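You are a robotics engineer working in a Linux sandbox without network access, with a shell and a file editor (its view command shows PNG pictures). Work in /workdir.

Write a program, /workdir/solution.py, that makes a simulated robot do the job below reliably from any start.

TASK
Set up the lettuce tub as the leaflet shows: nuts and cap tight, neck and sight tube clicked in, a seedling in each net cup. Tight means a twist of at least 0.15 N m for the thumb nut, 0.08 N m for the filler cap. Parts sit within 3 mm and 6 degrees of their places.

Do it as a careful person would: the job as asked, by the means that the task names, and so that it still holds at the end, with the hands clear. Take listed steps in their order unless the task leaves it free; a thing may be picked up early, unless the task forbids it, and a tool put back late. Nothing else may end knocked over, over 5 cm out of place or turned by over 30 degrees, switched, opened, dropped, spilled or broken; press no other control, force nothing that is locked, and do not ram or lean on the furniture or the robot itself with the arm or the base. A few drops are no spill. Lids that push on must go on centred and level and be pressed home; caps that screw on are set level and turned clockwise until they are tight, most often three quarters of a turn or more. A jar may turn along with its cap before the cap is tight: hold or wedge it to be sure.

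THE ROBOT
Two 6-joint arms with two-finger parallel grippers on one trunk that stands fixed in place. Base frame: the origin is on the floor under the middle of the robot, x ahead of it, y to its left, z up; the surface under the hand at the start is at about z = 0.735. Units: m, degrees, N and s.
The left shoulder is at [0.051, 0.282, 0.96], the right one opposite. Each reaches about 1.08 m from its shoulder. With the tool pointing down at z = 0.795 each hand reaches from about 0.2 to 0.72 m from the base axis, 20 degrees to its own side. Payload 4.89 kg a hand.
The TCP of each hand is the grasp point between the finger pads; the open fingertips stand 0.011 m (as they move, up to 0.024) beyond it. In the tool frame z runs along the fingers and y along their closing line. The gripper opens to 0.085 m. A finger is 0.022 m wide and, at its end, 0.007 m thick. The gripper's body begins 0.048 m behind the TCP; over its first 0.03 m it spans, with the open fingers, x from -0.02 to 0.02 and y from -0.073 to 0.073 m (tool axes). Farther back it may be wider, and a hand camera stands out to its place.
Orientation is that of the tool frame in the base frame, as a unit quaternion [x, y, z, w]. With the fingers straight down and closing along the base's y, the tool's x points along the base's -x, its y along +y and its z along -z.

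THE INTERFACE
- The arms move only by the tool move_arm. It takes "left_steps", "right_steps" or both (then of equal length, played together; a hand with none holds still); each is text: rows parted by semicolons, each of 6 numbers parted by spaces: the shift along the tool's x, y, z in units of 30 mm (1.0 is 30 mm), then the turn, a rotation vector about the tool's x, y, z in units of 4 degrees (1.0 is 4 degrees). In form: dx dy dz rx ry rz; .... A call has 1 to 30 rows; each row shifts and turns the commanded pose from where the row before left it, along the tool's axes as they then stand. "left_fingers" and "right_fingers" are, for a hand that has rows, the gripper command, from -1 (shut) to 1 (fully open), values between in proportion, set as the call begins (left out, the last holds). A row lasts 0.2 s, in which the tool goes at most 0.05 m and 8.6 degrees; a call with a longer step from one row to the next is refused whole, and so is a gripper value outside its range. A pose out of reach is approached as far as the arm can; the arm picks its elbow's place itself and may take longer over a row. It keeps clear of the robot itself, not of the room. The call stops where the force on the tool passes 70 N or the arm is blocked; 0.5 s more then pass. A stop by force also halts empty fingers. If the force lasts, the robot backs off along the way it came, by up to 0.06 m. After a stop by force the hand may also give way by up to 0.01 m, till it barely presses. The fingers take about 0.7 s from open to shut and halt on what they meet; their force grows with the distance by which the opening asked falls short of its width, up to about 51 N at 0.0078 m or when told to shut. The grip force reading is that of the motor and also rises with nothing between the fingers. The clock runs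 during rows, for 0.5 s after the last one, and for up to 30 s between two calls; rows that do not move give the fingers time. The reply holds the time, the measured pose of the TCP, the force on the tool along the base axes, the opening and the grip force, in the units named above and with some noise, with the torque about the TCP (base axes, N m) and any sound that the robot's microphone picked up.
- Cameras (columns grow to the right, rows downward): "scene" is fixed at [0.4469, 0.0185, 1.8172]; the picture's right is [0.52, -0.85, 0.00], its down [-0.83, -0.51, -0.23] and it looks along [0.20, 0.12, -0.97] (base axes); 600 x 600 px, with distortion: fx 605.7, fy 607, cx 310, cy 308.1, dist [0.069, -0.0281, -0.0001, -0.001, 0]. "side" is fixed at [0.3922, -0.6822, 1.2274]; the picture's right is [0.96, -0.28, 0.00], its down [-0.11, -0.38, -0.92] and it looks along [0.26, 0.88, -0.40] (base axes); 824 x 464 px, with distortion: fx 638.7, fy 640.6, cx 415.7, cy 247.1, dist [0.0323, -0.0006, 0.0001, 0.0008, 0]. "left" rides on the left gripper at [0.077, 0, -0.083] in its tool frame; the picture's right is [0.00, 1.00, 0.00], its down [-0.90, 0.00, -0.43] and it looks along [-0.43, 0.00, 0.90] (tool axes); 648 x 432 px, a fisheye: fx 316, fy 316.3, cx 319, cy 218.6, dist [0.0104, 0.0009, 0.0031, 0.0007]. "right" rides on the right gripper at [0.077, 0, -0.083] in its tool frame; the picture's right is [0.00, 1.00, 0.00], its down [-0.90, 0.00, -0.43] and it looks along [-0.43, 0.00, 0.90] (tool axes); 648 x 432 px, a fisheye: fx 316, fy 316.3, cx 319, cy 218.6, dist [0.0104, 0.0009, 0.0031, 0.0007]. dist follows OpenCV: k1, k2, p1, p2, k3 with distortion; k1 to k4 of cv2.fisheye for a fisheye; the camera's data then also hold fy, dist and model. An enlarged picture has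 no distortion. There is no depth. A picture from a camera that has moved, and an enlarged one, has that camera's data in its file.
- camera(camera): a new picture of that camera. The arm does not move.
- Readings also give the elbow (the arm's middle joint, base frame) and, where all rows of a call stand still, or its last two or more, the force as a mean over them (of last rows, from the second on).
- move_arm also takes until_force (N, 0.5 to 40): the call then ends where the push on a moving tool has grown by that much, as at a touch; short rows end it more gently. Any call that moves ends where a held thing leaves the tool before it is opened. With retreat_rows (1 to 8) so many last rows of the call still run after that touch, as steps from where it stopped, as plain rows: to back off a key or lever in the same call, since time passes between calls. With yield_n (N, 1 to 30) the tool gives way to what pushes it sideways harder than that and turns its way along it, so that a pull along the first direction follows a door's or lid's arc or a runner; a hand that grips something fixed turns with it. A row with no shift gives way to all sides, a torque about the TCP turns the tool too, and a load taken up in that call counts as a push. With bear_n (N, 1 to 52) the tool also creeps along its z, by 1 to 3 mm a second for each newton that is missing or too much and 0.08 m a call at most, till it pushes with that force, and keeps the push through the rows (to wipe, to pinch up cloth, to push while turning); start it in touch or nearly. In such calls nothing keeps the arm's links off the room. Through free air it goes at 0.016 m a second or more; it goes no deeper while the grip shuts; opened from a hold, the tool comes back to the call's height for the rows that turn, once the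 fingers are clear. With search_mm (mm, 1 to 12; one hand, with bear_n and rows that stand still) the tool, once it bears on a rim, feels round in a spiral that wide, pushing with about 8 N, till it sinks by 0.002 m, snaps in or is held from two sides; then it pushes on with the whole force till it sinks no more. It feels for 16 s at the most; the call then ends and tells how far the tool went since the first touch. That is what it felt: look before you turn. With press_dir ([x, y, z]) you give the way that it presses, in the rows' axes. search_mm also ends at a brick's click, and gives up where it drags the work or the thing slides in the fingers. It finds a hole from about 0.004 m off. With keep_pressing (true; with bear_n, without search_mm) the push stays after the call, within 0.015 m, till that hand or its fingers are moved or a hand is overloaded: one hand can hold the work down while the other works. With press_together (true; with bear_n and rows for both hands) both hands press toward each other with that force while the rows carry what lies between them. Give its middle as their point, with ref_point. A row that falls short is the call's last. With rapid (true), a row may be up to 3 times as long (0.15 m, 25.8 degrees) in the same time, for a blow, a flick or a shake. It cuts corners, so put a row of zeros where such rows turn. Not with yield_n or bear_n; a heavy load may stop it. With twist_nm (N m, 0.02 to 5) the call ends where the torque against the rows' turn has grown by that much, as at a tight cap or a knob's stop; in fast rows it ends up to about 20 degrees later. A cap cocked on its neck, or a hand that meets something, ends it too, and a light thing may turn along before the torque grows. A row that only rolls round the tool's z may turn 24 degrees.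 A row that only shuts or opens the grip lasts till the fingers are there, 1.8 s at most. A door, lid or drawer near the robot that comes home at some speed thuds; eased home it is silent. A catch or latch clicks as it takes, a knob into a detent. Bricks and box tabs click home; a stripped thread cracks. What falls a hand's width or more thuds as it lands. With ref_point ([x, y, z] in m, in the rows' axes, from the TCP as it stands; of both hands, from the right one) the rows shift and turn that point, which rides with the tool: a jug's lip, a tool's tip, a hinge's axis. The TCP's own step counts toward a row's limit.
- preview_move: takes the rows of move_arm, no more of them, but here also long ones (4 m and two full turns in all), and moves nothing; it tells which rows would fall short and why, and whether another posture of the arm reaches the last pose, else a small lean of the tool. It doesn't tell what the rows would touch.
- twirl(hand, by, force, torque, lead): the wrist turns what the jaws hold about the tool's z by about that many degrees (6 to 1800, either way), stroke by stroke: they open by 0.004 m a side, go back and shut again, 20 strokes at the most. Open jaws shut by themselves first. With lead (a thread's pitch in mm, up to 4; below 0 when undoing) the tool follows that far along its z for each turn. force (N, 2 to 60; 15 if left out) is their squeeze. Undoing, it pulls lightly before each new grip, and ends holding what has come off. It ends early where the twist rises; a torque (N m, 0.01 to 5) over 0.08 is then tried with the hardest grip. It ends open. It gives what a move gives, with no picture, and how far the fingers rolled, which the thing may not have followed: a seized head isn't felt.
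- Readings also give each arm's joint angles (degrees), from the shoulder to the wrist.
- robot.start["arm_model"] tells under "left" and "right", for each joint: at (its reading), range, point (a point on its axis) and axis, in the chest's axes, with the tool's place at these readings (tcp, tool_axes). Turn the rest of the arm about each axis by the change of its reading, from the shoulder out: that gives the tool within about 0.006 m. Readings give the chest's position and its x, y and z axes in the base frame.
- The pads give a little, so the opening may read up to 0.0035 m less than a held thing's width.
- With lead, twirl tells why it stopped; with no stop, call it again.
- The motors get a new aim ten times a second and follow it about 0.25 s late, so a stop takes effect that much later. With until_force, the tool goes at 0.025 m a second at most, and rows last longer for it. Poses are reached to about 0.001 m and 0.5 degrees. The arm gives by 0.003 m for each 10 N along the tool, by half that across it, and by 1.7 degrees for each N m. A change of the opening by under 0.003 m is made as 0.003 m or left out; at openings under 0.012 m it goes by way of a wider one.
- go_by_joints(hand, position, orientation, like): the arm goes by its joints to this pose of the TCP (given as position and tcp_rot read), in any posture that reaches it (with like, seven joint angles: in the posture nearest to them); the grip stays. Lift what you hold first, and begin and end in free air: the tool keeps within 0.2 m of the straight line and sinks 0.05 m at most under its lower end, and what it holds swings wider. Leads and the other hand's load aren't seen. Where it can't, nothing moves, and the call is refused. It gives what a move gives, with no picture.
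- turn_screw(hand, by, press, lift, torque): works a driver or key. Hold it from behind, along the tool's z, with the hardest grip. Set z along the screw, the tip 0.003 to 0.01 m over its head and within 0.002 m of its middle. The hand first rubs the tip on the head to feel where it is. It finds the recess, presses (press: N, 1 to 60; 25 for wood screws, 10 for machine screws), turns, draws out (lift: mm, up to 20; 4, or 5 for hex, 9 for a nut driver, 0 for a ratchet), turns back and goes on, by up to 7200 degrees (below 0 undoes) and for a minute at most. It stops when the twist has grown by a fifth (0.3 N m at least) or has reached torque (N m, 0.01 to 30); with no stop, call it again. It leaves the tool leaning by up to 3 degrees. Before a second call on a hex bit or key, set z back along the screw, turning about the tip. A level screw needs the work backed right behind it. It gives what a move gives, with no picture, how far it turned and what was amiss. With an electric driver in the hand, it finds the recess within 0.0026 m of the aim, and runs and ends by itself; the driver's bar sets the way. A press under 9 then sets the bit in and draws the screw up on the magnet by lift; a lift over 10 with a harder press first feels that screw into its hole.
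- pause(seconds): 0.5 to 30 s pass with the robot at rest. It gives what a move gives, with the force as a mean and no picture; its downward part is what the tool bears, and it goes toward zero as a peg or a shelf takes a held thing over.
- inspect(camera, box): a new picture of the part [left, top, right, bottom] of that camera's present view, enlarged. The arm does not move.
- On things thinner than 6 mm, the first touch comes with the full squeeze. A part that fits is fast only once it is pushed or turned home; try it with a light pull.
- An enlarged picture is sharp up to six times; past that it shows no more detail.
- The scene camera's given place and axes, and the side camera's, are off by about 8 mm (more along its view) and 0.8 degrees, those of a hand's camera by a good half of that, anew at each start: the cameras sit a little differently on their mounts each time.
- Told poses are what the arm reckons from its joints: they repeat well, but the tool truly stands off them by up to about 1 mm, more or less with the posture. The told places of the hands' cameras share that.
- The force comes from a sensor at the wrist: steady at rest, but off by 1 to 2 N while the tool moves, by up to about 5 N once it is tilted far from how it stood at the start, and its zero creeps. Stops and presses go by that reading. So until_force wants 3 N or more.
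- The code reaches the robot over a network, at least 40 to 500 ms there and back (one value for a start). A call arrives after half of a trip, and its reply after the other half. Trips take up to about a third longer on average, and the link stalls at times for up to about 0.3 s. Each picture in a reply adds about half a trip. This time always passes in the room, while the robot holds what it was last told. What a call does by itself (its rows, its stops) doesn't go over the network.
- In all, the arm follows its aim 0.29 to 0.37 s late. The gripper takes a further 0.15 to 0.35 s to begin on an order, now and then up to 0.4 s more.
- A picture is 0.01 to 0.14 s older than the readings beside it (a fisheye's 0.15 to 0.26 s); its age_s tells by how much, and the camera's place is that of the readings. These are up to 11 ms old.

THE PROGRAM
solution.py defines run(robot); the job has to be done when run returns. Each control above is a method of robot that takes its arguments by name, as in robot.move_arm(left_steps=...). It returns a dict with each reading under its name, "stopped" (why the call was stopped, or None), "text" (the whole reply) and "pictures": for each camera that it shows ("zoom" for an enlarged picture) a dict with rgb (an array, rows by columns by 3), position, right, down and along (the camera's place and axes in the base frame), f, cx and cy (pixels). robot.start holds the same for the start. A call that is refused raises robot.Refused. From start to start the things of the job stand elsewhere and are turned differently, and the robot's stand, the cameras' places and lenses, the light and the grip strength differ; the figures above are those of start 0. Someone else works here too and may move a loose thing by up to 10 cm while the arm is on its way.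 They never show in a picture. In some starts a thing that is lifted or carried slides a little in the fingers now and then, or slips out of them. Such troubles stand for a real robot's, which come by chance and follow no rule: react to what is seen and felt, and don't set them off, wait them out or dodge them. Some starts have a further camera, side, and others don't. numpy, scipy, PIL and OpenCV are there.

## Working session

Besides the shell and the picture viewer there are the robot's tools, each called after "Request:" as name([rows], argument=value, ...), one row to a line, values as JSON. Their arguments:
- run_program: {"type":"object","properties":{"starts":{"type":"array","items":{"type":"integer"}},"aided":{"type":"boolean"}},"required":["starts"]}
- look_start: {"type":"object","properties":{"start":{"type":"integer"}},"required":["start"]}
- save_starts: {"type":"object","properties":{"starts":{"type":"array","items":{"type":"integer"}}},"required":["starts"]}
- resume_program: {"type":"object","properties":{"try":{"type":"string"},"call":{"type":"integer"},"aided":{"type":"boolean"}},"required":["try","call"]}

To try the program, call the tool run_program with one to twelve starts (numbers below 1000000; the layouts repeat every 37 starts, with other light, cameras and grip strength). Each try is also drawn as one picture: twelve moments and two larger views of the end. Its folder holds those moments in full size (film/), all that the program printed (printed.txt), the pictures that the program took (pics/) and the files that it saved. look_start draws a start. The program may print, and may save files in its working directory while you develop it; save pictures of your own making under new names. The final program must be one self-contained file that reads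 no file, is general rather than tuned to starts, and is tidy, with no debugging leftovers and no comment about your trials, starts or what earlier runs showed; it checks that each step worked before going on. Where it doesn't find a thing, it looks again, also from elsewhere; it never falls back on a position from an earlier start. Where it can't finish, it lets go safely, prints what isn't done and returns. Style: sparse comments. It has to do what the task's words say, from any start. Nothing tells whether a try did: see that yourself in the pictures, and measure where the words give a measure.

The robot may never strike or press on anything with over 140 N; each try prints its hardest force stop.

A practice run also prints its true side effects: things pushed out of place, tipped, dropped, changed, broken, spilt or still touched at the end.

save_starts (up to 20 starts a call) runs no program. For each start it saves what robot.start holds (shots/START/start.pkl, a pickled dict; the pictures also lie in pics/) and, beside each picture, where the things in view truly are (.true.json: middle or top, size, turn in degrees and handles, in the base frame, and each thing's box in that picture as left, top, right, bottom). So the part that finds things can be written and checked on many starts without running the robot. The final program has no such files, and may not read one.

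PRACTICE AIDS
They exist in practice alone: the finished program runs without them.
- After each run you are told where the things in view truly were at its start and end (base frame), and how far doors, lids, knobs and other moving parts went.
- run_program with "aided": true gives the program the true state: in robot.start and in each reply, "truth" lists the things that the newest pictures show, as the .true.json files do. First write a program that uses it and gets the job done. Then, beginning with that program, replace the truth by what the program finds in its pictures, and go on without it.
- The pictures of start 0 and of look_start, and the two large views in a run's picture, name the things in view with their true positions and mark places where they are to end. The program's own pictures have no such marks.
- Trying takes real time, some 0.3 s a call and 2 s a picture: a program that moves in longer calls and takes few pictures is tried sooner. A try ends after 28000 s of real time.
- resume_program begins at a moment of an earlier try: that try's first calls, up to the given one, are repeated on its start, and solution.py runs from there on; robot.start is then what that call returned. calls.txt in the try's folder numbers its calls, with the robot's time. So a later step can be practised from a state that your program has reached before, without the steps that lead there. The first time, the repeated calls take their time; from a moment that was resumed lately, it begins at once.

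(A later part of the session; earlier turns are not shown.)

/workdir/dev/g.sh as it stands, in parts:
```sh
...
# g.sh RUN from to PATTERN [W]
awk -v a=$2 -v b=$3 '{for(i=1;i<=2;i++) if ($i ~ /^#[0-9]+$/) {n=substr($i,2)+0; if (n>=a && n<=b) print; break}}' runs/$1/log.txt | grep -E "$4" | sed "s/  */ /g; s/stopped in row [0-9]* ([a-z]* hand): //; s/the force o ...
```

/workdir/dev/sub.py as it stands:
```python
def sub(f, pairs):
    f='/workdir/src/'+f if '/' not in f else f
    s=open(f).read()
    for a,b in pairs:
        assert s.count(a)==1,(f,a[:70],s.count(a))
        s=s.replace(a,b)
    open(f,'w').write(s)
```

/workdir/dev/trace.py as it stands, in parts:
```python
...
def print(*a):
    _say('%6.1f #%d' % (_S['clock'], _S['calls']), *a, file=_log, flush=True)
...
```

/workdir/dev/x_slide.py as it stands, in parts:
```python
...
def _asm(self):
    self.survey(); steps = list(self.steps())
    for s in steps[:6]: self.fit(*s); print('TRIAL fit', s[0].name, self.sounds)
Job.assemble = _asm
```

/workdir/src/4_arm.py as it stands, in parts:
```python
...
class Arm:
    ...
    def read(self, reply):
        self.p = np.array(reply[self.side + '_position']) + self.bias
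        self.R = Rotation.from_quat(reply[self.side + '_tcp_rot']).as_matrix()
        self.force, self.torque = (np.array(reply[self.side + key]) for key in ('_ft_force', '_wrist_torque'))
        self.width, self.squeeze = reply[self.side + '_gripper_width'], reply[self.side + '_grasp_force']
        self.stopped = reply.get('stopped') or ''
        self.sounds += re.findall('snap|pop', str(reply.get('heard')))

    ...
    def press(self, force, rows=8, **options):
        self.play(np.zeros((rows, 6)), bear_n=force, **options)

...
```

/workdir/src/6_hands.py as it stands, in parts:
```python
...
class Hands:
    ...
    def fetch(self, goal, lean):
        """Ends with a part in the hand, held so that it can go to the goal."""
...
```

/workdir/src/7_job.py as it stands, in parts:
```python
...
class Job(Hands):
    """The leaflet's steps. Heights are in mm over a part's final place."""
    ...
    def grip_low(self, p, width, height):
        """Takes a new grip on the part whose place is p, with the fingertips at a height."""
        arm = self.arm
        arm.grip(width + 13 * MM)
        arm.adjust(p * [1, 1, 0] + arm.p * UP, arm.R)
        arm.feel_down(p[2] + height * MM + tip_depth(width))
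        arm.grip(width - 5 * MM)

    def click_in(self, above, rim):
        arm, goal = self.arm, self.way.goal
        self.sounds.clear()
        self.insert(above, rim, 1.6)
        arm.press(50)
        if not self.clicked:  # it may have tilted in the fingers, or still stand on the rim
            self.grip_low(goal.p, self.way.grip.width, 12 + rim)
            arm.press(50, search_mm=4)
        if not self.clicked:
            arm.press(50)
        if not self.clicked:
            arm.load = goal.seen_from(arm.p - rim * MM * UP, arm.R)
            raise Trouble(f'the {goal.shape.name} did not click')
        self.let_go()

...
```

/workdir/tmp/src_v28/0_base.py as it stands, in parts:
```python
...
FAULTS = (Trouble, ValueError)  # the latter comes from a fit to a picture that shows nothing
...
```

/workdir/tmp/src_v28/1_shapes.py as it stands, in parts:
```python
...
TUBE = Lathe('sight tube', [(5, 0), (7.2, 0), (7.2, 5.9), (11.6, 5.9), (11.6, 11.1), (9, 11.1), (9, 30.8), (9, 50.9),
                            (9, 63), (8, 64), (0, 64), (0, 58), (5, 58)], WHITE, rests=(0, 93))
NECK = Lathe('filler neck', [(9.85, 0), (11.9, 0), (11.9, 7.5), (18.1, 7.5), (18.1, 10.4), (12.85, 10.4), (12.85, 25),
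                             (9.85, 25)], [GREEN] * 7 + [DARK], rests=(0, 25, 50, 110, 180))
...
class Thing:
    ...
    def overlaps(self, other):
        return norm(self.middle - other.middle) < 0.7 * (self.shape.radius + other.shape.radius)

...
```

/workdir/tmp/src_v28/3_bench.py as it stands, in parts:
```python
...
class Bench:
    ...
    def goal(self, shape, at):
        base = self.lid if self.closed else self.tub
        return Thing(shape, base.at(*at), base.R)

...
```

View /workdir/runs/044_start58/film.png

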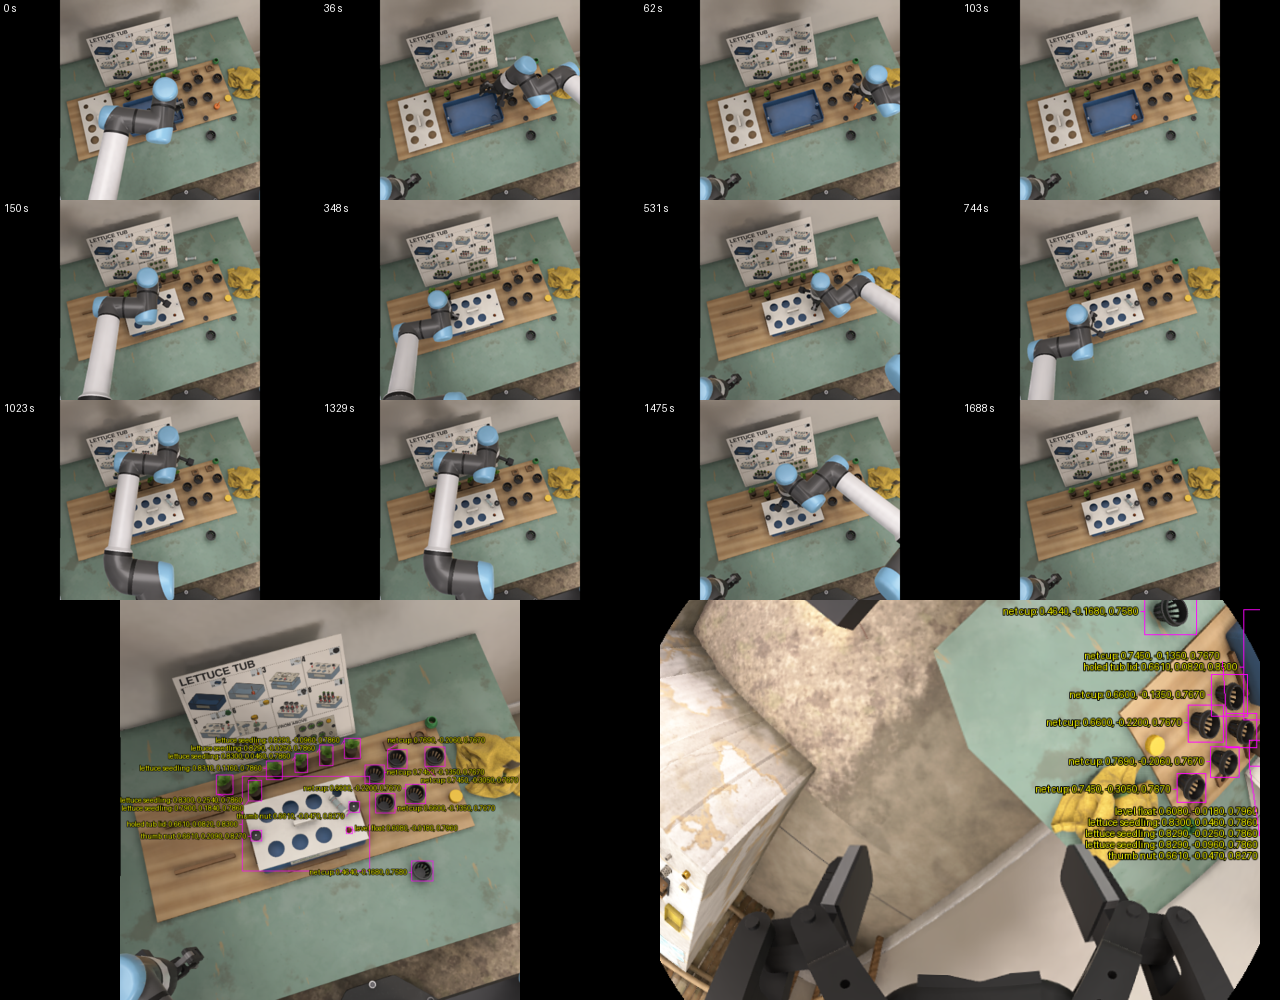

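```bash
cd /workdir && grep -n "EMULATED" runs/044_start58/log.txt; n=$(grep -n "EMULATED" runs/044_start58/log.txt | head -1 | cut -d: -f1); sed -n "$n,$((n+95))p" runs/044_start58/log.txt | sed "s/  */ /g; s/stopped in row [0-9]* ([a-z]* hand): //; s/the force on the tool changed by as much as.*/TOUCH/; s/'//g" | cut -c1-210
```

```text
241: 621.5 #174 EMULATED slide sight tube -4.3
 621.5 #174 EMULATED slide sight tube -4.3
 #175 move r 1 {fingers: -0.27} [-206.2 -62.9 -14.8] F [-1. -0. 0.] w30.8 g0.0 
 #176 move r 3 [-206.1 -62.9 -18.8] F [-1. 0. 0.] w30.8 g0.2 
 #177 move r 1 {fingers: -1.0} [-206.1 -62.9 -18.7] F [-1. 0. 0.] w17.5 g44.8 
 #178 move r 4 [-206.4 -62.9 6.1] F [-1. 0. -0.] w17.5 g44.8 
 #179 move r 19 [ -53. -100.1 106.3] F [-1. -0. 0.] w17.5 g44.7 
 #180 view 43 bias [ 0.51 -0.58 0.33] [ 0.06 -0.02 0.06]
 632.2 #180 align lid 1.21 lid@[-0.8 -0.1 5.5] t0 s0.00
 632.2 #180 track [-0.39 -0.93 -0. ] yaw -0.37 view 43
 #181 move r 3 [-54.5 -99.4 106.3] F [-1. -0. -0.] w17.5 g44.6 
 adjusted [ 0.13 -0.08 0.1 ] [-0. -0. -0.34]
 #182 move r 10 {until_force: 4} [-55. -99.2 73.2] F [-1. 0. 1.] w17.5 g44.7 
 adjusted [-0.37 0.12 -0.05] [-0. -0. -0.34]
 #183 move r 10 {until_force: 4} [-55.1 -98.7 66.2] F [-1. -1. 1.] w17.5 g44.7 TOUCH
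 #184 move r 8 {bear_n: 50} [-53. -97. 60.6] F [-8. -3. 50.] w17.1 g44.7 
 #185 move r 1 {fingers: -0.27} [-52.3 -97.3 60.5] F [-1. -0. 0.] w30.8 g0.0 
 #186 move r 3 [ -56. -101.1 36.4] F [-1. -0. 0.] w30.8 g0.0 
 #187 move r 3 [-53.4 -99.6 60.8] F [-2. -1. -1.] w30.8 g0.0 
 adjusted [0.05 0.18 0.3 ] [ 0.03 -0.11 -0. ]
 #188 move r 7 {until_force: 4} [-53.3 -99.4 42.5] F [-2. -0. -0.] w30.8 g0.0 
 #189 move r 1 {fingers: -0.69} [-53.3 -99.4 42.5] F [-2. -0. -0.] w12.9 g0.1 
 #190 move r 8 {bear_n: 50, search_mm: 4} [ -53.2 -100.2 29.6] F [-3. -1. 9.] w12.9 g0.1 the right tool went since the first touch: [0.0004, -0.0006, -0.0001]
 #191 move r 8 {bear_n: 50} [ -52.7 -100.3 29.4] F [-11. -6. 49.] w13.7 g2.4 
 670.5 #191 Trying again: the sight tube did not click.
 #192 move r 9 [ -52.9 -100.9 55.9] F [-2. -0. -0.] w12.9 g0.0 
 #193 move r 1 {fingers: -0.27} [ -52.9 -100.9 55.9] F [-2. -0. -0.] w30.8 g0.0 
 #194 move r 4 [ -53. -101. 116.1] F [-1. -0. -0.] w30.8 g0.2 
 #195 move r 5 {fingers: 1.0} [ -52.3 -100.9 276.1] F [-2. -1. -0.] w85.1 g0.0 
 #196 view 44 bias [ 0.17 -1.01 0.25] [0.04 0.04 0.17]
 #197 move r 8 {fingers: 1.0} [-199.6 150.2 193.8] F [-1. -0. 0.] w85.1 g0.0 
 #198 view 45 bias [ 0.46 -1.16 0.08] [ 0.03 -0.03 0.13]
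 #199 move r 16 {fingers: 1.0} [-283.7 -633.8 265.5] F [-2. -0. 0.] w85.1 g0.0 
 #200 move l 10 {fingers: 1.0} [109.9 129.4 194.4] F [ 0. 0. -0.] w85.1 g0.0 
 #201 view 46 bias [ 0.51 -0.05 0.18] [-0.02 -0.05 0.08]
 #202 move l 7 {fingers: 1.0} [-40.9 329.8 195.5] F [ 1. 1. -0.] w85.1 g0.1 
 #203 view 47 bias [ 0.86 -0.31 -0.2 ] [-0.03 0.07 0.11]
 #204 move l 11 {fingers: 1.0} [ 118.9 -137. 191.8] F [ 0. 0. -1.] w85.1 g0.0 
 #205 view 48 bias [ 1.1 0.42 -0.2 ] [ 0.06 -0.11 0.13]
 #206 move l 13 {fingers: 1.0} [-292.8 328. 264.7] F [ 1. 1. -0.] w85.1 g0.0 
 #207 move r 10 {fingers: 1.0} [ 129.8 -439.3 195.8] F [-2. -0. 0.] w85.1 g0.2 
 #208 view 49 bias [ 0.34 -0.7 0.01] [-0.13 -0.04 0.11]
 #209 move r 8 {fingers: 1.0} [-190.1 -437.9 192.7] F [-1. -1. 0.] w85.1 g0.2 
 #210 view 50 bias [ 0.19 -0.98 0.49] [-0.02 -0.08 0. ]
 #211 move r 7 {fingers: 1.0} [-198.8 -139.9 194.5] F [-2. -0. 0.] w85.1 g0.0 
 #212 view 51 bias [ 0.35 -1.14 0.09] [-0.03 0.06 0.05]
 #213 move r 11 {fingers: 1.0} [-328.1 -618. 81. ] F [-1. -1. 0.] w85.1 g0.0 
 #214 view 52 bias [-0.01 -0.74 0.27] [-0.08 -0.04 0.03]
 #215 move r 9 {fingers: 1.0} [-325.8 -618.2 80.7] F [-2. -1. 0.] w85.1 g0.0 
 #216 view 53 bias [ 0.43 -0.8 0.49] [0.09 0.06 0.1 ]
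 711.8 #216 examine tube@[-349.2 -586.6 -65.7] t94 s0.67 -> None [52, 53]
 #217 move r 6 {fingers: 1.0} [-306.3 -617.9 197.9] F [-2. -0. 0.] w85.1 g0.0 
 #218 view 54 bias [ 0.23 -0.71 0.44] [0.12 0.03 0.02]
 #219 move r 14 {fingers: 1.0} [ 0.2 0.5 193.6] F [-2. -1. 0.] w85.1 g0.0 
 #220 view 55 bias [-0.07 -0.86 -0.03] [ 0.02 -0.01 0.15]
 #221 move r 14 {fingers: 1.0} [-284.2 -632.6 263. ] F [-1. -0. 0.] w85.1 g0.0 
 #222 move l 8 {fingers: 1.0} [-219.8 388.6 193.5] F [1. 0. 0.] w85.1 g0.2 
 #223 view 56 bias [ 0.75 -0.08 0.22] [-0.02 0.07 0.09]
 #224 move l 11 {fingers: 1.0} [-200.1 150.2 195.4] F [ 1. 0. -0.] w85.1 g0.1 
 #225 view 57 bias [ 0.69 0.05 -0.14] [-0.03 0.02 0.01]
 #226 move l 8 {fingers: 1.0} [110. 128.9 194.4] F [ 1. -0. -1.] w85.1 g0.1 
 #227 view 58 bias [ 0.88 0.35 -0.16] [0.04 0.01 0.09]
 #228 move l 5 {fingers: 1.0} [ 61.2 132.8 166.4] F [ 1. -0. -0.] w85.1 g0.0 
 #229 view 59 bias [0.87 0.09 0.02] [-0.01 -0.01 0.04]
 #230 move l 9 {fingers: 1.0} [ 61.4 132.5 166.6] F [ 0. -0. -0.] w85.1 g0.1 
 #231 view 60 bias [ 0.8 -0.21 -0.1 ] [0.02 0.08 0.14]
 735.6 #231 examine tube@[ 91.9 129.9 27.8] t102 s0.18 -> None [59, 60]
 #232 move l 6 {fingers: 1.0} [ 59.6 131.3 291.1] F [ 0. 0. -1.] w85.1 g0.1 
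 #233 view 61 bias [0.9 0.17 0.14] [ 0.03 0.04 -0.01]
 #234 move l 6 {fingers: 1.0} [-82.5 137.1 112.3] F [ 1. 0. -1.] w85.1 g0.1 
 #235 view 62 bias [ 0.68 -0.13 -0.3 ] [ 0. 0.01 -0.02]
 #236 move l 9 {fingers: 1.0} [-81.8 137.3 111.6] F [ 1. 1. -1.] w85.1 g0.1 
 #237 view 63 bias [ 0.98 0.18 -0.19] [ 0.01 -0.02 0.05]
 743.7 #237 examine tube@[-81.5 137.2 -70.1] t0 s0.64 -> None [62, 63]
 #238 move l 6 {fingers: 1.0} [-81. 136.5 232.3] F [ 1. -0. -0.] w85.1 g0.0 
 #239 view 64 bias [ 0.95 0.18 -0. ] [-0.03 -0.01 0.05]
 #240 move l 9 {fingers: 1.0} [-39.2 330.4 196.6] F [ 1. 0. -1.] w85.1 g0.0 
 #241 view 65 bias [ 0.77 0.01 -0.26] [ 0.01 -0.03 0.04]
 #242 move l 11 {fingers: 1.0} [ 119.7 -137.1 193.2] F [ 1. 0. -0.] w85.1 g0.1 
 #243 view 66 bias [0.88 0.1 0.05] [-0.03 0.03 0.08]
 #244 move l 5 {fingers: 1.0} [ 81.8 -69. 90.6] F [ 0. 0. -1.] w85.1 g0.0 
 #245 view 67 bias [ 0.92 0.09 -0.17] [-0.04 0.06 0.08]
 #246 move l 9 {fingers: 1.0} [ 82.1 -70.1 90.6] F [ 1. 1. -1.] w85.1 g0.0 
 #247 view 68 bias [ 1.03 0.1 -0.08] [-0.02 0. 0.06]
 757.3 #247 examine tube@[ 82.9 -37.9 17.6] t91 s0.11 -> None [67, 68]
 #248 move l 6 {fingers: 1.0} [ 82.8 -70. 286.6] F [ 1. 1. -1.] w85.1 g0.0 
 #249 view 69 bias [0.84 0.25 0.07] [-0.03 0.03 0.1 ]
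 #250 move l 7 {fingers: 1.0} [-51.5 131. 167.1] F [ 1. 0. -0.] w85.1 g0.1 
 #251 view 70 bias [ 0.47 -0.19 -0.66] [-0.06 0.07 0.12]
 #252 move l 9 {fingers: 1.0} [-51.6 129.6 166.3] F [ 1. 0. -1.] w85.1 g0.1 
 #253 view 71 bias [ 1.11 -0.01 -0.13] [0.08 0.08 0.1 ]
 765.8 #253 examine tube@[-20.6 132.7 10.5] t80 s0.69 -> None [70, 71]
 #254 move l 6 {fingers: 1.0} [-52.4 129.8 286.4] F [ 1. 1. -1.] w85.1 g0.0 
 #255 view 72 bias [ 0.97 -0.03 -0.16] [ 0.05 -0.04 0.07]
 #256 move l 7 {fingers: 1.0} [ 93.5 -13.7 90.5] F [ 1. 0. -0.] w85.1 g0.0 
 #257 view 73 bias [0.75 0. 0.46] [ 0.07 0.03 -0.01]
 #258 move l 9 {fingers: 1.0} [ 93. -13. 91.3] F [ 1. 0. -1.] w85.1 g0.0 
```

```bash
cd /workdir && cat src/0_base.py src/1_shapes.py
```

```text
"""Sets up the lettuce tub in the leaflet's order, with the two hand cameras as the only eyes."""
import re
from contextlib import suppress
from copy import copy
from functools import lru_cache
from itertools import product

import cv2
import numpy as np
from scipy.ndimage import gaussian_filter1d
from scipy.spatial.transform import Rotation

MM = 0.001
UP = np.array([0.0, 0.0, 1.0])
RNG = np.random.default_rng(0)


class Trouble(Exception):
    """A step did not work."""


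FAULTS = (Trouble, ValueError)  # the latter comes from a fit to a picture that shows nothing


# ---------------------------------------------------------------- geometry

def norm(v):
    return np.linalg.norm(v, axis=-1)


def unit(v):
    return v / np.maximum(norm(v), 1e-12)[..., None]


def dot(a, b):
    return np.sum(a * b, axis=-1)


def turn(vector):
    """Rotation matrices of rotation vectors in degrees."""
    return Rotation.from_rotvec(vector, degrees=True).as_matrix()


def turn_of(matrix):
    return Rotation.from_matrix(matrix).as_rotvec(degrees=True)


def angle(a, b):
    return np.degrees(np.arctan2(norm(np.cross(a, b)), dot(a, b)))


def frame(z, x):
    """Axes with this z, and with x as near to the given one as can be."""
    z, x = np.broadcast_arrays(unit(z), x)
    y = unit(np.cross(z, x + [1e-7, 2e-7, 0]))
    return np.stack([np.cross(y, z), y, z], -1)


def heading(degrees):
    a = np.radians(degrees)
    return np.stack([np.cos(a), np.sin(a), 0 * a], -1)


def leaning(tilt, azimuth):
    t = np.radians(tilt)
    return np.sin(t)[..., None] * heading(azimuth) + np.cos(t)[..., None] * UP


def placed(points, p, R):
    """Points given in a frame, or in each of many frames, in the base frame."""
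    return points @ np.swapaxes(R, -1, -2) + p[..., None, :]


# ---------------------------------------------------------------- shapes

# In the plane of log(red / green) and log(blue / green) each colour is a wedge: its direction, its half
# width at grey, how fast it widens, and its range, which is longer in shade. Then its log(lightness).
COLOURS = {
    'black': (125, 0.07, 0, (-0.12, 0.03), (-9, -0.22)),
    'dark': (200, 9, 0, (-9, 9), (-9, -0.8)),
    'soil': (-43, 0.05, 0.08, (0.08, 0.145), (-9, -0.3)),
    'leaf': (246, 0.0, 0.3, (0.25, 9), (-9, 9)),
    'green': (208, 0.0, 0.33, (0.25, 9), (-9, 9)),
    'yellow': (272, 0.0, 0.33, (0.2, 9), (-1.3, 9)),
    'orange': (-44, 0.0, 0.35, (0.39, 9), (-1.6, 9)),
    'white': (125, 0.095, 0, (-0.11, 0.15), (-0.55, 9)),
    'blue': (133, 0.05, 0.2, (0.2, 9), (-9, 9)),
}
TABLE_HUE = (-0.157, 0, -0.05)
BLACK, DARK, SOIL, LEAF, GREEN, YELLOW, ORANGE, WHITE, BLUE, PIT = range(len(COLOURS) + 1)


def spread(weights, n):
    """n indices, spread in proportion to the weights."""
    total = np.cumsum(weights)
    return np.searchsorted(total, (np.arange(n) + 0.5) / n * total[-1])


class Lathe:
    """A solid of revolution about its z, given by its section: radius and height in mm."""

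    def __init__(self, name, section, colours, rests=(), slotted=(), middle=None):
        self.name, self.rests, self.slotted = name, rests, slotted
        self.section = np.array(section) * MM
        self.colours = np.resize(colours, len(section))
        self.palette = np.setdiff1d(self.colours, (DARK, PIT))
        self.radius, self.height = self.section.max(0)
        self.middle = UP * (middle * MM if middle else self.height / 2)
        solid = np.zeros((1100, 300), np.uint8)
        cv2.fillPoly(solid, [np.round(self.section * 1e4 + [0, 20]).astype(np.int32)], 1)
        self.solid = solid > 0
        self.core = cv2.erode(solid, np.ones((3, 3), np.uint8)) > 0
        self.hull = np.array([r * heading(a) + h * UP for r, h in self.section for a in np.arange(0.0, 360, 24)])
        around = np.pad(solid[::5, ::5], ((156, 160), (0, 160)))
        self.distances = cv2.distanceTransform(1 - around, cv2.DIST_L2, 0) / 2 - 0.25

    def distance(self, local):
        """How far points are from the solid, in mm and up to about 80."""
        rows, columns = self.distances.shape
        return self.distances[np.clip(2 * local[..., 2] + 160.5, 0, rows - 1).astype(int),
                              np.clip(2 * norm(local[..., :2]) + 0.5, 0, columns - 1).astype(int)]

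    def sole(self, tilt):
        """Height of the middle over a level top that it rests on."""
        t = np.radians(np.asarray(tilt))[..., None]
        r, h = self.section.T
        return np.max(r * np.sin(t) + (self.middle[2] - h) * np.cos(t), -1)

    def surface(self, face, along, around):
        """Points, outward normals, and tangents round and along the axis."""
        start = self.section[face]
        dr, dh = (np.roll(self.section, -1, 0) - self.section)[face].T
        out = heading(around)
        points = (start[:, 0] + along * dr)[:, None] * out + (start[:, 1] + along * dh)[:, None] * UP
        normal = unit(dh[:, None] * out - dr[:, None] * UP)
        return points, normal, np.cross(UP, out), unit(dr[:, None] * out + dh[:, None] * UP)

    def crosses(self, solid, points, rays, steps):
        trail = points[:, None] + rays[:, None] * steps[:, None]
        r = np.clip(norm(trail[..., :2]) * 1e4 + 0.5, 0, 299).astype(int)
        h = np.clip(trail[..., 2] * 1e4 + 20.5, 0, 1099).astype(int)
        return solid[h, r].any(1)

    @lru_cache(None)
    def look(self, tilt):
        """Edges, and spots within and round the outline, seen from this tilt towards x."""
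        eye = self.middle + 0.2 * leaning(tilt, 0.0)
        steps = np.geomspace(0.4 * MM, self.height + self.radius, 50)
        edges, faces = [], []
        for i, ((r, h), (r2, h2)) in enumerate(zip(self.section, np.roll(self.section, -1, 0))):
            n = int(r * 3000)
            edges += [(i, 0, 360 * k / n, 0) for k in range(n)]
            n = int(np.hypot(r2 - r, h2 - h) / (2 * MM)) + 1
            faces += [(i, (k + 0.5) / n, a + 7 * k, np.hypot(r2 - r, h2 - h) * (r + r2) / n)
                      for k in range(n) for a in range(0, 360, 15)]
            cosine = (r + (r2 - r) / (h2 - h) * (eye[2] - h)) / max(eye[0], 1e-9) if h2 > h + MM else 2
            if abs(cosine) < 1:
                edges += [(i, (k + 0.5) / n, s * np.degrees(np.arccos(cosine)), 1) for k in range(n) for s in (-1, 1)]
        face, along, around, limb = np.array(edges).T
        points, _, ring, line = self.surface(face.astype(int), along, around)
        tangent = np.where(limb[:, None] > 0, line, ring)
        rays = unit(eye - points)
        side = unit(np.cross(tangent, rays))
        filled = [self.crosses(self.solid, points + s * 0.6 * MM * side, rays, np.r_[-steps, steps]) for s in (-1, 1)]
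        outward = side * (1.0 * filled[0] - filled[1])[:, None]
        colour = np.where(self.colours == DARK, self.colours[0], self.colours)
        colour = np.where(np.roll(colour, 1) == PIT, PIT, colour)[face.astype(int)]
        outward[colour == PIT] = heading(around[colour == PIT])
        seen = ~self.crosses(self.core, points, rays, steps) & (norm(np.cross(tangent, rays)) > 0.25)
        seen &= colour != LEAF
        outward[dot(outward, (points - self.middle) * [1, 1, 0.01]) < -0.1 * MM] = 0
        rim = spread(seen * norm(outward) * norm(np.cross(tangent, rays)) + 1e-9, 36)
        outer = points[rim] + outward[rim] * np.resize([1.5 * MM, 3 * MM], (36, 1)), colour[rim]
        edges = [v[seen] for v in (points, tangent, outward, colour)]

        face, along, around, area = np.array(faces).T
        points, normal, _, _ = self.surface(face.astype(int), along, around)
        rays = unit(eye - points)
        shown = area * (np.maximum(dot(normal, rays), 0) * ~self.crosses(self.core, points, rays, steps) + 1e-6)
        shown[np.isin(face, self.slotted)] /= 8
        colour = self.colours[face.astype(int)]
        inner = spread(shown / np.sqrt(np.bincount(colour, shown)[colour]), 48)
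        return edges, (np.r_[points[inner], outer[0]], np.r_[colour[inner], outer[1]])

    def facing(self, p, R, eye):
        sight = eye - p - R @ self.middle
        return 4 * np.round(angle(sight, R[..., 2]) / 4).astype(int), frame(R[..., 2], sight)

    def edges(self, p, R, eye):
        """Points, tangents, outward directions (zero within the outline) and colours."""
        tilt, axes = self.facing(p, R, eye)
        points, tangent, outward, colour = self.look(int(tilt))[0]
        return placed(points, p, axes), tangent @ axes.T, outward @ axes.T, colour

    def spots(self, p, R, eye):
        """For many poses: 48 points that show the given colours, then 36 that do not."""
        tilt, axes = self.facing(p, R, eye)
        tilts, index = np.unique(tilt, return_inverse=True)
        points, colour = map(np.array, zip(*[self.look(int(t))[1] for t in tilts]))
        return placed(points[index], p, axes), colour[index]


def outline(half_x, half_y):
    """Points and outward normals round a rectangle given in mm."""
    points, normals = [], []
    for side, (depth, half) in enumerate([(half_x, half_y), (half_y, half_x)] * 2):
        out, along = heading(90.0 * side), heading(90.0 * side + 90)
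        for t in np.linspace(9 - half, half - 9, int(half / 3)):
            points.append(depth * out + t * along)
            normals.append(out)
    return np.array(points) * MM, np.array(normals)


def circle(x, y, radius):
    """Points and inward normals round a hole given in mm."""
    out = heading(np.linspace(0, 360, int(14 + radius), endpoint=False))
    return ([x, y, 0] + radius * out) * MM, -out


def box_distance(local, box):
    """How far points are from a box given by its ranges of x, y and z."""
    beyond = np.maximum(np.array(box[::2]) - local, local - np.array(box[1::2]))
    return norm(np.maximum(beyond, 0)) + np.minimum(beyond.max(-1), 0)


class Plate:
    """A box with its top at its own z = 0, given in mm by half its length and width and by its depth."""

    def __init__(self, name, colour, size, holes=(), lathes=(), boxes=()):
        x, y, depth = size
        self.name, self.colour, self.lathes = name, colour, lathes
        self.middle, self.radius = np.zeros(3), np.hypot(x, y) * MM
        self.boxes = boxes or [(-x, x, -y, y, -depth, 0)]
        self.hull = np.array(list(product(np.linspace(-x, x, 9), np.linspace(-y, y, 13), (0, -depth)))) * MM
        rim, outward = outline(x, y)
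        self.rim, self.outward = map(np.concatenate, zip((rim, outward), *[circle(*hole) for hole in holes]))
        inner = np.array(list(product(np.linspace(5 - x, x - 5, 7), np.linspace(5 - y, y - 5, 9), [0])))
        for *at, radius in holes:
            inner = inner[norm(inner[:, :2] - at) > radius + 3]
        gaps = np.array([(*at, 0) for *at, radius in holes if radius > 5] * 2).reshape(-1, 3)
        outer = (rim + 5 * MM * outward)[spread(np.ones(len(rim)), 36 - len(gaps))]
        self.marks = np.r_[inner[spread(np.ones(len(inner)), 48)] * MM, gaps * MM, outer]

    def distance(self, local):
        return np.min([box_distance(local, box) for box in self.boxes], 0)

    def edges(self, p, R, eye):
        sight = (eye - p) @ R
        clean = dot(sight - self.rim, self.outward) < 0
        out = self.outward[clean] @ R.T
        found = [(placed(self.rim[clean], p, R), np.cross(R[:, 2], out), out, np.full(len(out), self.colour))]
        for lathe, place in self.lathes:
            points, tangent, outward, colour = lathe.edges(p + R @ place * MM, R, eye)
            seen = (points - p) @ R[:, 2] > -15 * MM
            found.append([v[seen] for v in (points, tangent, 0 * outward, colour)])
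        return [np.concatenate(v) for v in zip(*found)]

    def spots(self, p, R, eye):
        return placed(self.marks, p, R), np.full((len(p), len(self.marks)), self.colour)


STUDS = [(0, 128), (0, -128)]
RING_AT, NECK_AT = (-52, -100), (52, -100)
CUPS_AT = list(product((46, -46), (88, 26, -36)))
THREAD = 6  # mm that a nut or the cap runs down

STUD = Lathe('stud', [(0, 0), (8.6, 0), (8.6, 30), (3.1, 30), (3.1, 45.8), (2.1, 46.8), (0, 46.8)], BLUE)
TUB = Plate('tub', BLUE, (85.05, 139.8, 71), lathes=[(STUD, (*at, -29)) for at in STUDS],
            boxes=[(-85, -80, -140, 140, -71, 1), (80, 85, -140, 140, -71, 1), (-85, 85, -140, -135, -71, 1),
                   (-85, 85, 135, 140, -71, 1), (-9, 9, 119, 137, -71, 1), (-9, 9, -137, -119, -71, 1),
                   (-3, 3, 125, 131, 0, 18), (-3, 3, -131, -125, 0, 18), (-85, 85, -140, 140, -71, -67.5)])
LID = Plate('lid', WHITE, (87, 142, 4),
            holes=[(*at, 3.5) for at in STUDS] + [(*at, 21) for at in CUPS_AT] + [(*NECK_AT, 12.1), (*RING_AT, 7.4)],
            boxes=[(-87, 87, -142, 142, -4, 0), (-6, 6, -31, 31, 0, 24)])
LEAFLET = Plate('leaflet', WHITE, (148.5, 210, 1), boxes=[(-154, 158, -218, 218, -130, 5)])

FLOAT = Lathe('float', [(0, 0), (15, 0), (15, 26.3), (12.1, 29.4), (2.5, 29.4), (2.5, 94.5), (0, 97)], ORANGE,
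              rests=(0, 95), middle=18)
NUT = Lathe('thumb nut', [(0, 0), (3.2, 0), (8, 0), (8, 3), (12.6, 3), (12.6, 15), (3.2, 15), (0, 15)],
            [PIT] + [BLACK] * 5 + [PIT] * 2, rests=(0, 20, 45, 90, 135, 180))
TUBE = Lathe('sight tube', [(5, 0), (7.2, 0), (7.2, 5.9), (11.6, 5.9), (11.6, 11.1), (9, 11.1), (9, 30.8), (9, 50.9),
                            (9, 63), (8, 64), (0, 64), (0, 58), (5, 58)], WHITE, rests=(0, 93))
NECK = Lathe('filler neck', [(9.85, 0), (11.9, 0), (11.9, 7.5), (18.1, 7.5), (18.1, 10.4), (12.85, 10.4), (12.85, 25),
                             (9.85, 25)], [GREEN] * 7 + [DARK], rests=(0, 25, 50, 110, 180))
CAP = Lathe('filler cap', [(13.3, 0), (17.4, 0), (17.4, 14.2), (16.6, 15.3), (0, 15.3), (0, 13.3), (13.3, 13.3)],
            YELLOW, rests=(0, 22, 90, 180))
CUP = Lathe('net cup', [(0, 0), (14.6, 0), (21.3, 34.4), (26, 34.4), (26, 36.9), (23.5, 36.9), (23.5, 46.4),
                        (20.4, 46.4), (19.2, 33), (13, 3), (0, 3)], BLACK, rests=(0, 20, 72, 180), slotted=(1, 8))
SEEDLING = Lathe('seedling', [(0, 0), (12.2, 0), (17.4, 50.7), (6, 50.7), (15, 70), (8, 80), (0, 80)],
                 [SOIL] * 3 + [LEAF] * 3 + [SOIL], rests=(0, 84))
CROWN = Lathe('leaves', [(0, 58), (10, 58), (21, 70), (21, 79), (12, 84), (0, 84)], LEAF)

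# what shows of a cup in the lid, and of a seedling in a cup
COLLAR = Lathe('net cup', [(20.4, 34.4), (26, 34.4), (26, 36.9), (23.5, 36.9), (23.5, 46.4), (20.4, 46.4)], DARK)
SPROUT = Lathe('seedling', [(0, 45), (16.8, 45), (17.4, 50.7), (6, 50.7), (15, 70), (8, 80), (0, 80)],
               SEEDLING.colours)
MARKS = {FLOAT: FLOAT, CUP: COLLAR, SEEDLING: SPROUT}


class Thing:
    """A shape with its place p and axes R, how well it matched a picture, and how coarse that was."""

    def __init__(self, shape, p, R):
        self.shape, self.p, self.R = shape, p, R
        self.score, self.grain = 0.0, np.inf

    @property
    def axis(self):
        return self.R[:, 2]

    @property
    def tilt(self):
        return angle(self.axis, UP)

    @property
    def middle(self):
        return self.p + self.R @ self.shape.middle

    @property
    def hull(self):
        return placed(self.shape.hull, self.p, self.R)

    def at(self, x, y, z):
        return self.p + self.R @ [x, y, z] * MM

    def local(self, points):
        return (points - self.p) @ self.R / MM

    def distance(self, points):
        return self.shape.distance(self.local(points))

    def seen_from(self, p, R):
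        return Thing(self.shape, (self.p - p) @ R, R.T @ self.R)

    def carried_by(self, p, R):
        return Thing(self.shape, p + R @ self.p, R @ self.R)

    def move_with(self, before, after):
        moved = self.seen_from(before.p, before.R).carried_by(after.p, after.R)
        self.p, self.R = moved.p, moved.R

    def overlaps(self, other):
        return norm(self.middle - other.middle) < 0.7 * (self.shape.radius + other.shape.radius)

    def meets(self, other):
        """Whether the two cannot both be where they are thought to be."""
        core = self.p + np.linspace(0.2, 0.8, 7)[:, None] * self.shape.height * self.axis
        return other.distance(core).min() < 4

    def copy(self, shape=None):
        return Thing(shape or self.shape, self.p, self.R)
```

```bash
cd /workdir && cp -r src tmp/src_v29 && python3 - <<'E'
exec(open('dev/sub.py').read())
sub('7_job.py',[("""still stand on the rim
            self.grip_low(""","""still stand on the rim
            arm.press(3, rows=12)
            self.grip_low(""")])
E
sed -n '/def click_in/,/let_go/p' src/7_job.py
sed -i 's/for s in steps\[:6\]: self.fit(\*s)/for s in steps[:6]: self.fit(*s)/' dev/x_slide.py
cat > dev/x_short.py <<'E'

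def _fit_once(self, shape, at, lean, method, _fit=Job.fit):
    if shape in (TUBE, NECK):
        try:
            self.fetch(self.bench.goal(shape, at), lean); method()
            self.bench.fitted.append(self.bench.goal(shape, at))
            self.bench.loose = [t for t in self.bench.loose if not t.overlaps(self.bench.goal(shape, at))]
        except FAULTS as e:
            print('TRIAL FAILED', shape.name, e); raise
    else:
        _fit(self, shape, at, lean, method)
Job.fit = _fit_once
E
./build.sh dev/trace.py dev/x_slide.py dev/x_short.py; grep -n "#173\|#174\|#172" runs/044_start58/log.txt | cut -c1-150; sed -n 170,182p runs/044_start58/calls.txt | cut -c1-150
```

```text
    def click_in(self, above, rim):
        arm, goal = self.arm, self.way.goal
        self.sounds.clear()
        self.insert(above, rim, 1.6)
        arm.press(50)
        if not self.clicked:  # it may have tilted in the fingers, or still stand on the rim
            arm.press(3, rows=12)
            self.grip_low(goal.p, self.way.grip.width, 12 + rim)
            arm.press(50, search_mm=4)
        if not self.clicked:
            arm.press(50)
        if not self.clicked:
            arm.load = goal.seen_from(arm.p - rim * MM * UP, arm.R)
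            raise Trouble(f'the {goal.shape.name} did not click')
        self.let_go()
1892 solution.py
236:        #172 move r 3  [-205.8  -62.3   40.4] F [-1. -0.  0.] w31.2 g0.0 
238:        #173 move r 16 {'until_force': 5} [-206.2  -62.9  -14.8] F [-2.  0.  0.] w31.2 g0.0 
240:        #174 move r 1 {'fingers': -1.0} [-206.2  -62.8  -14.8] F [-2.  0.  0.] w17.5 g45.0 
241: 621.5 #174 EMULATED slide sight tube -4.3
170 613.4 s move_arm
171 614.7 s move_arm
172 616.1 s move_arm
173 620.0 s move_arm
174 621.5 s move_arm
175 622.8 s move_arm
176 624.1 s move_arm
177 625.7 s move_arm
178 627.2 s move_arm
179 632.2 s move_arm
180 632.4 s inspect
181 633.8 s move_arm
182 636.5 s move_arm
```

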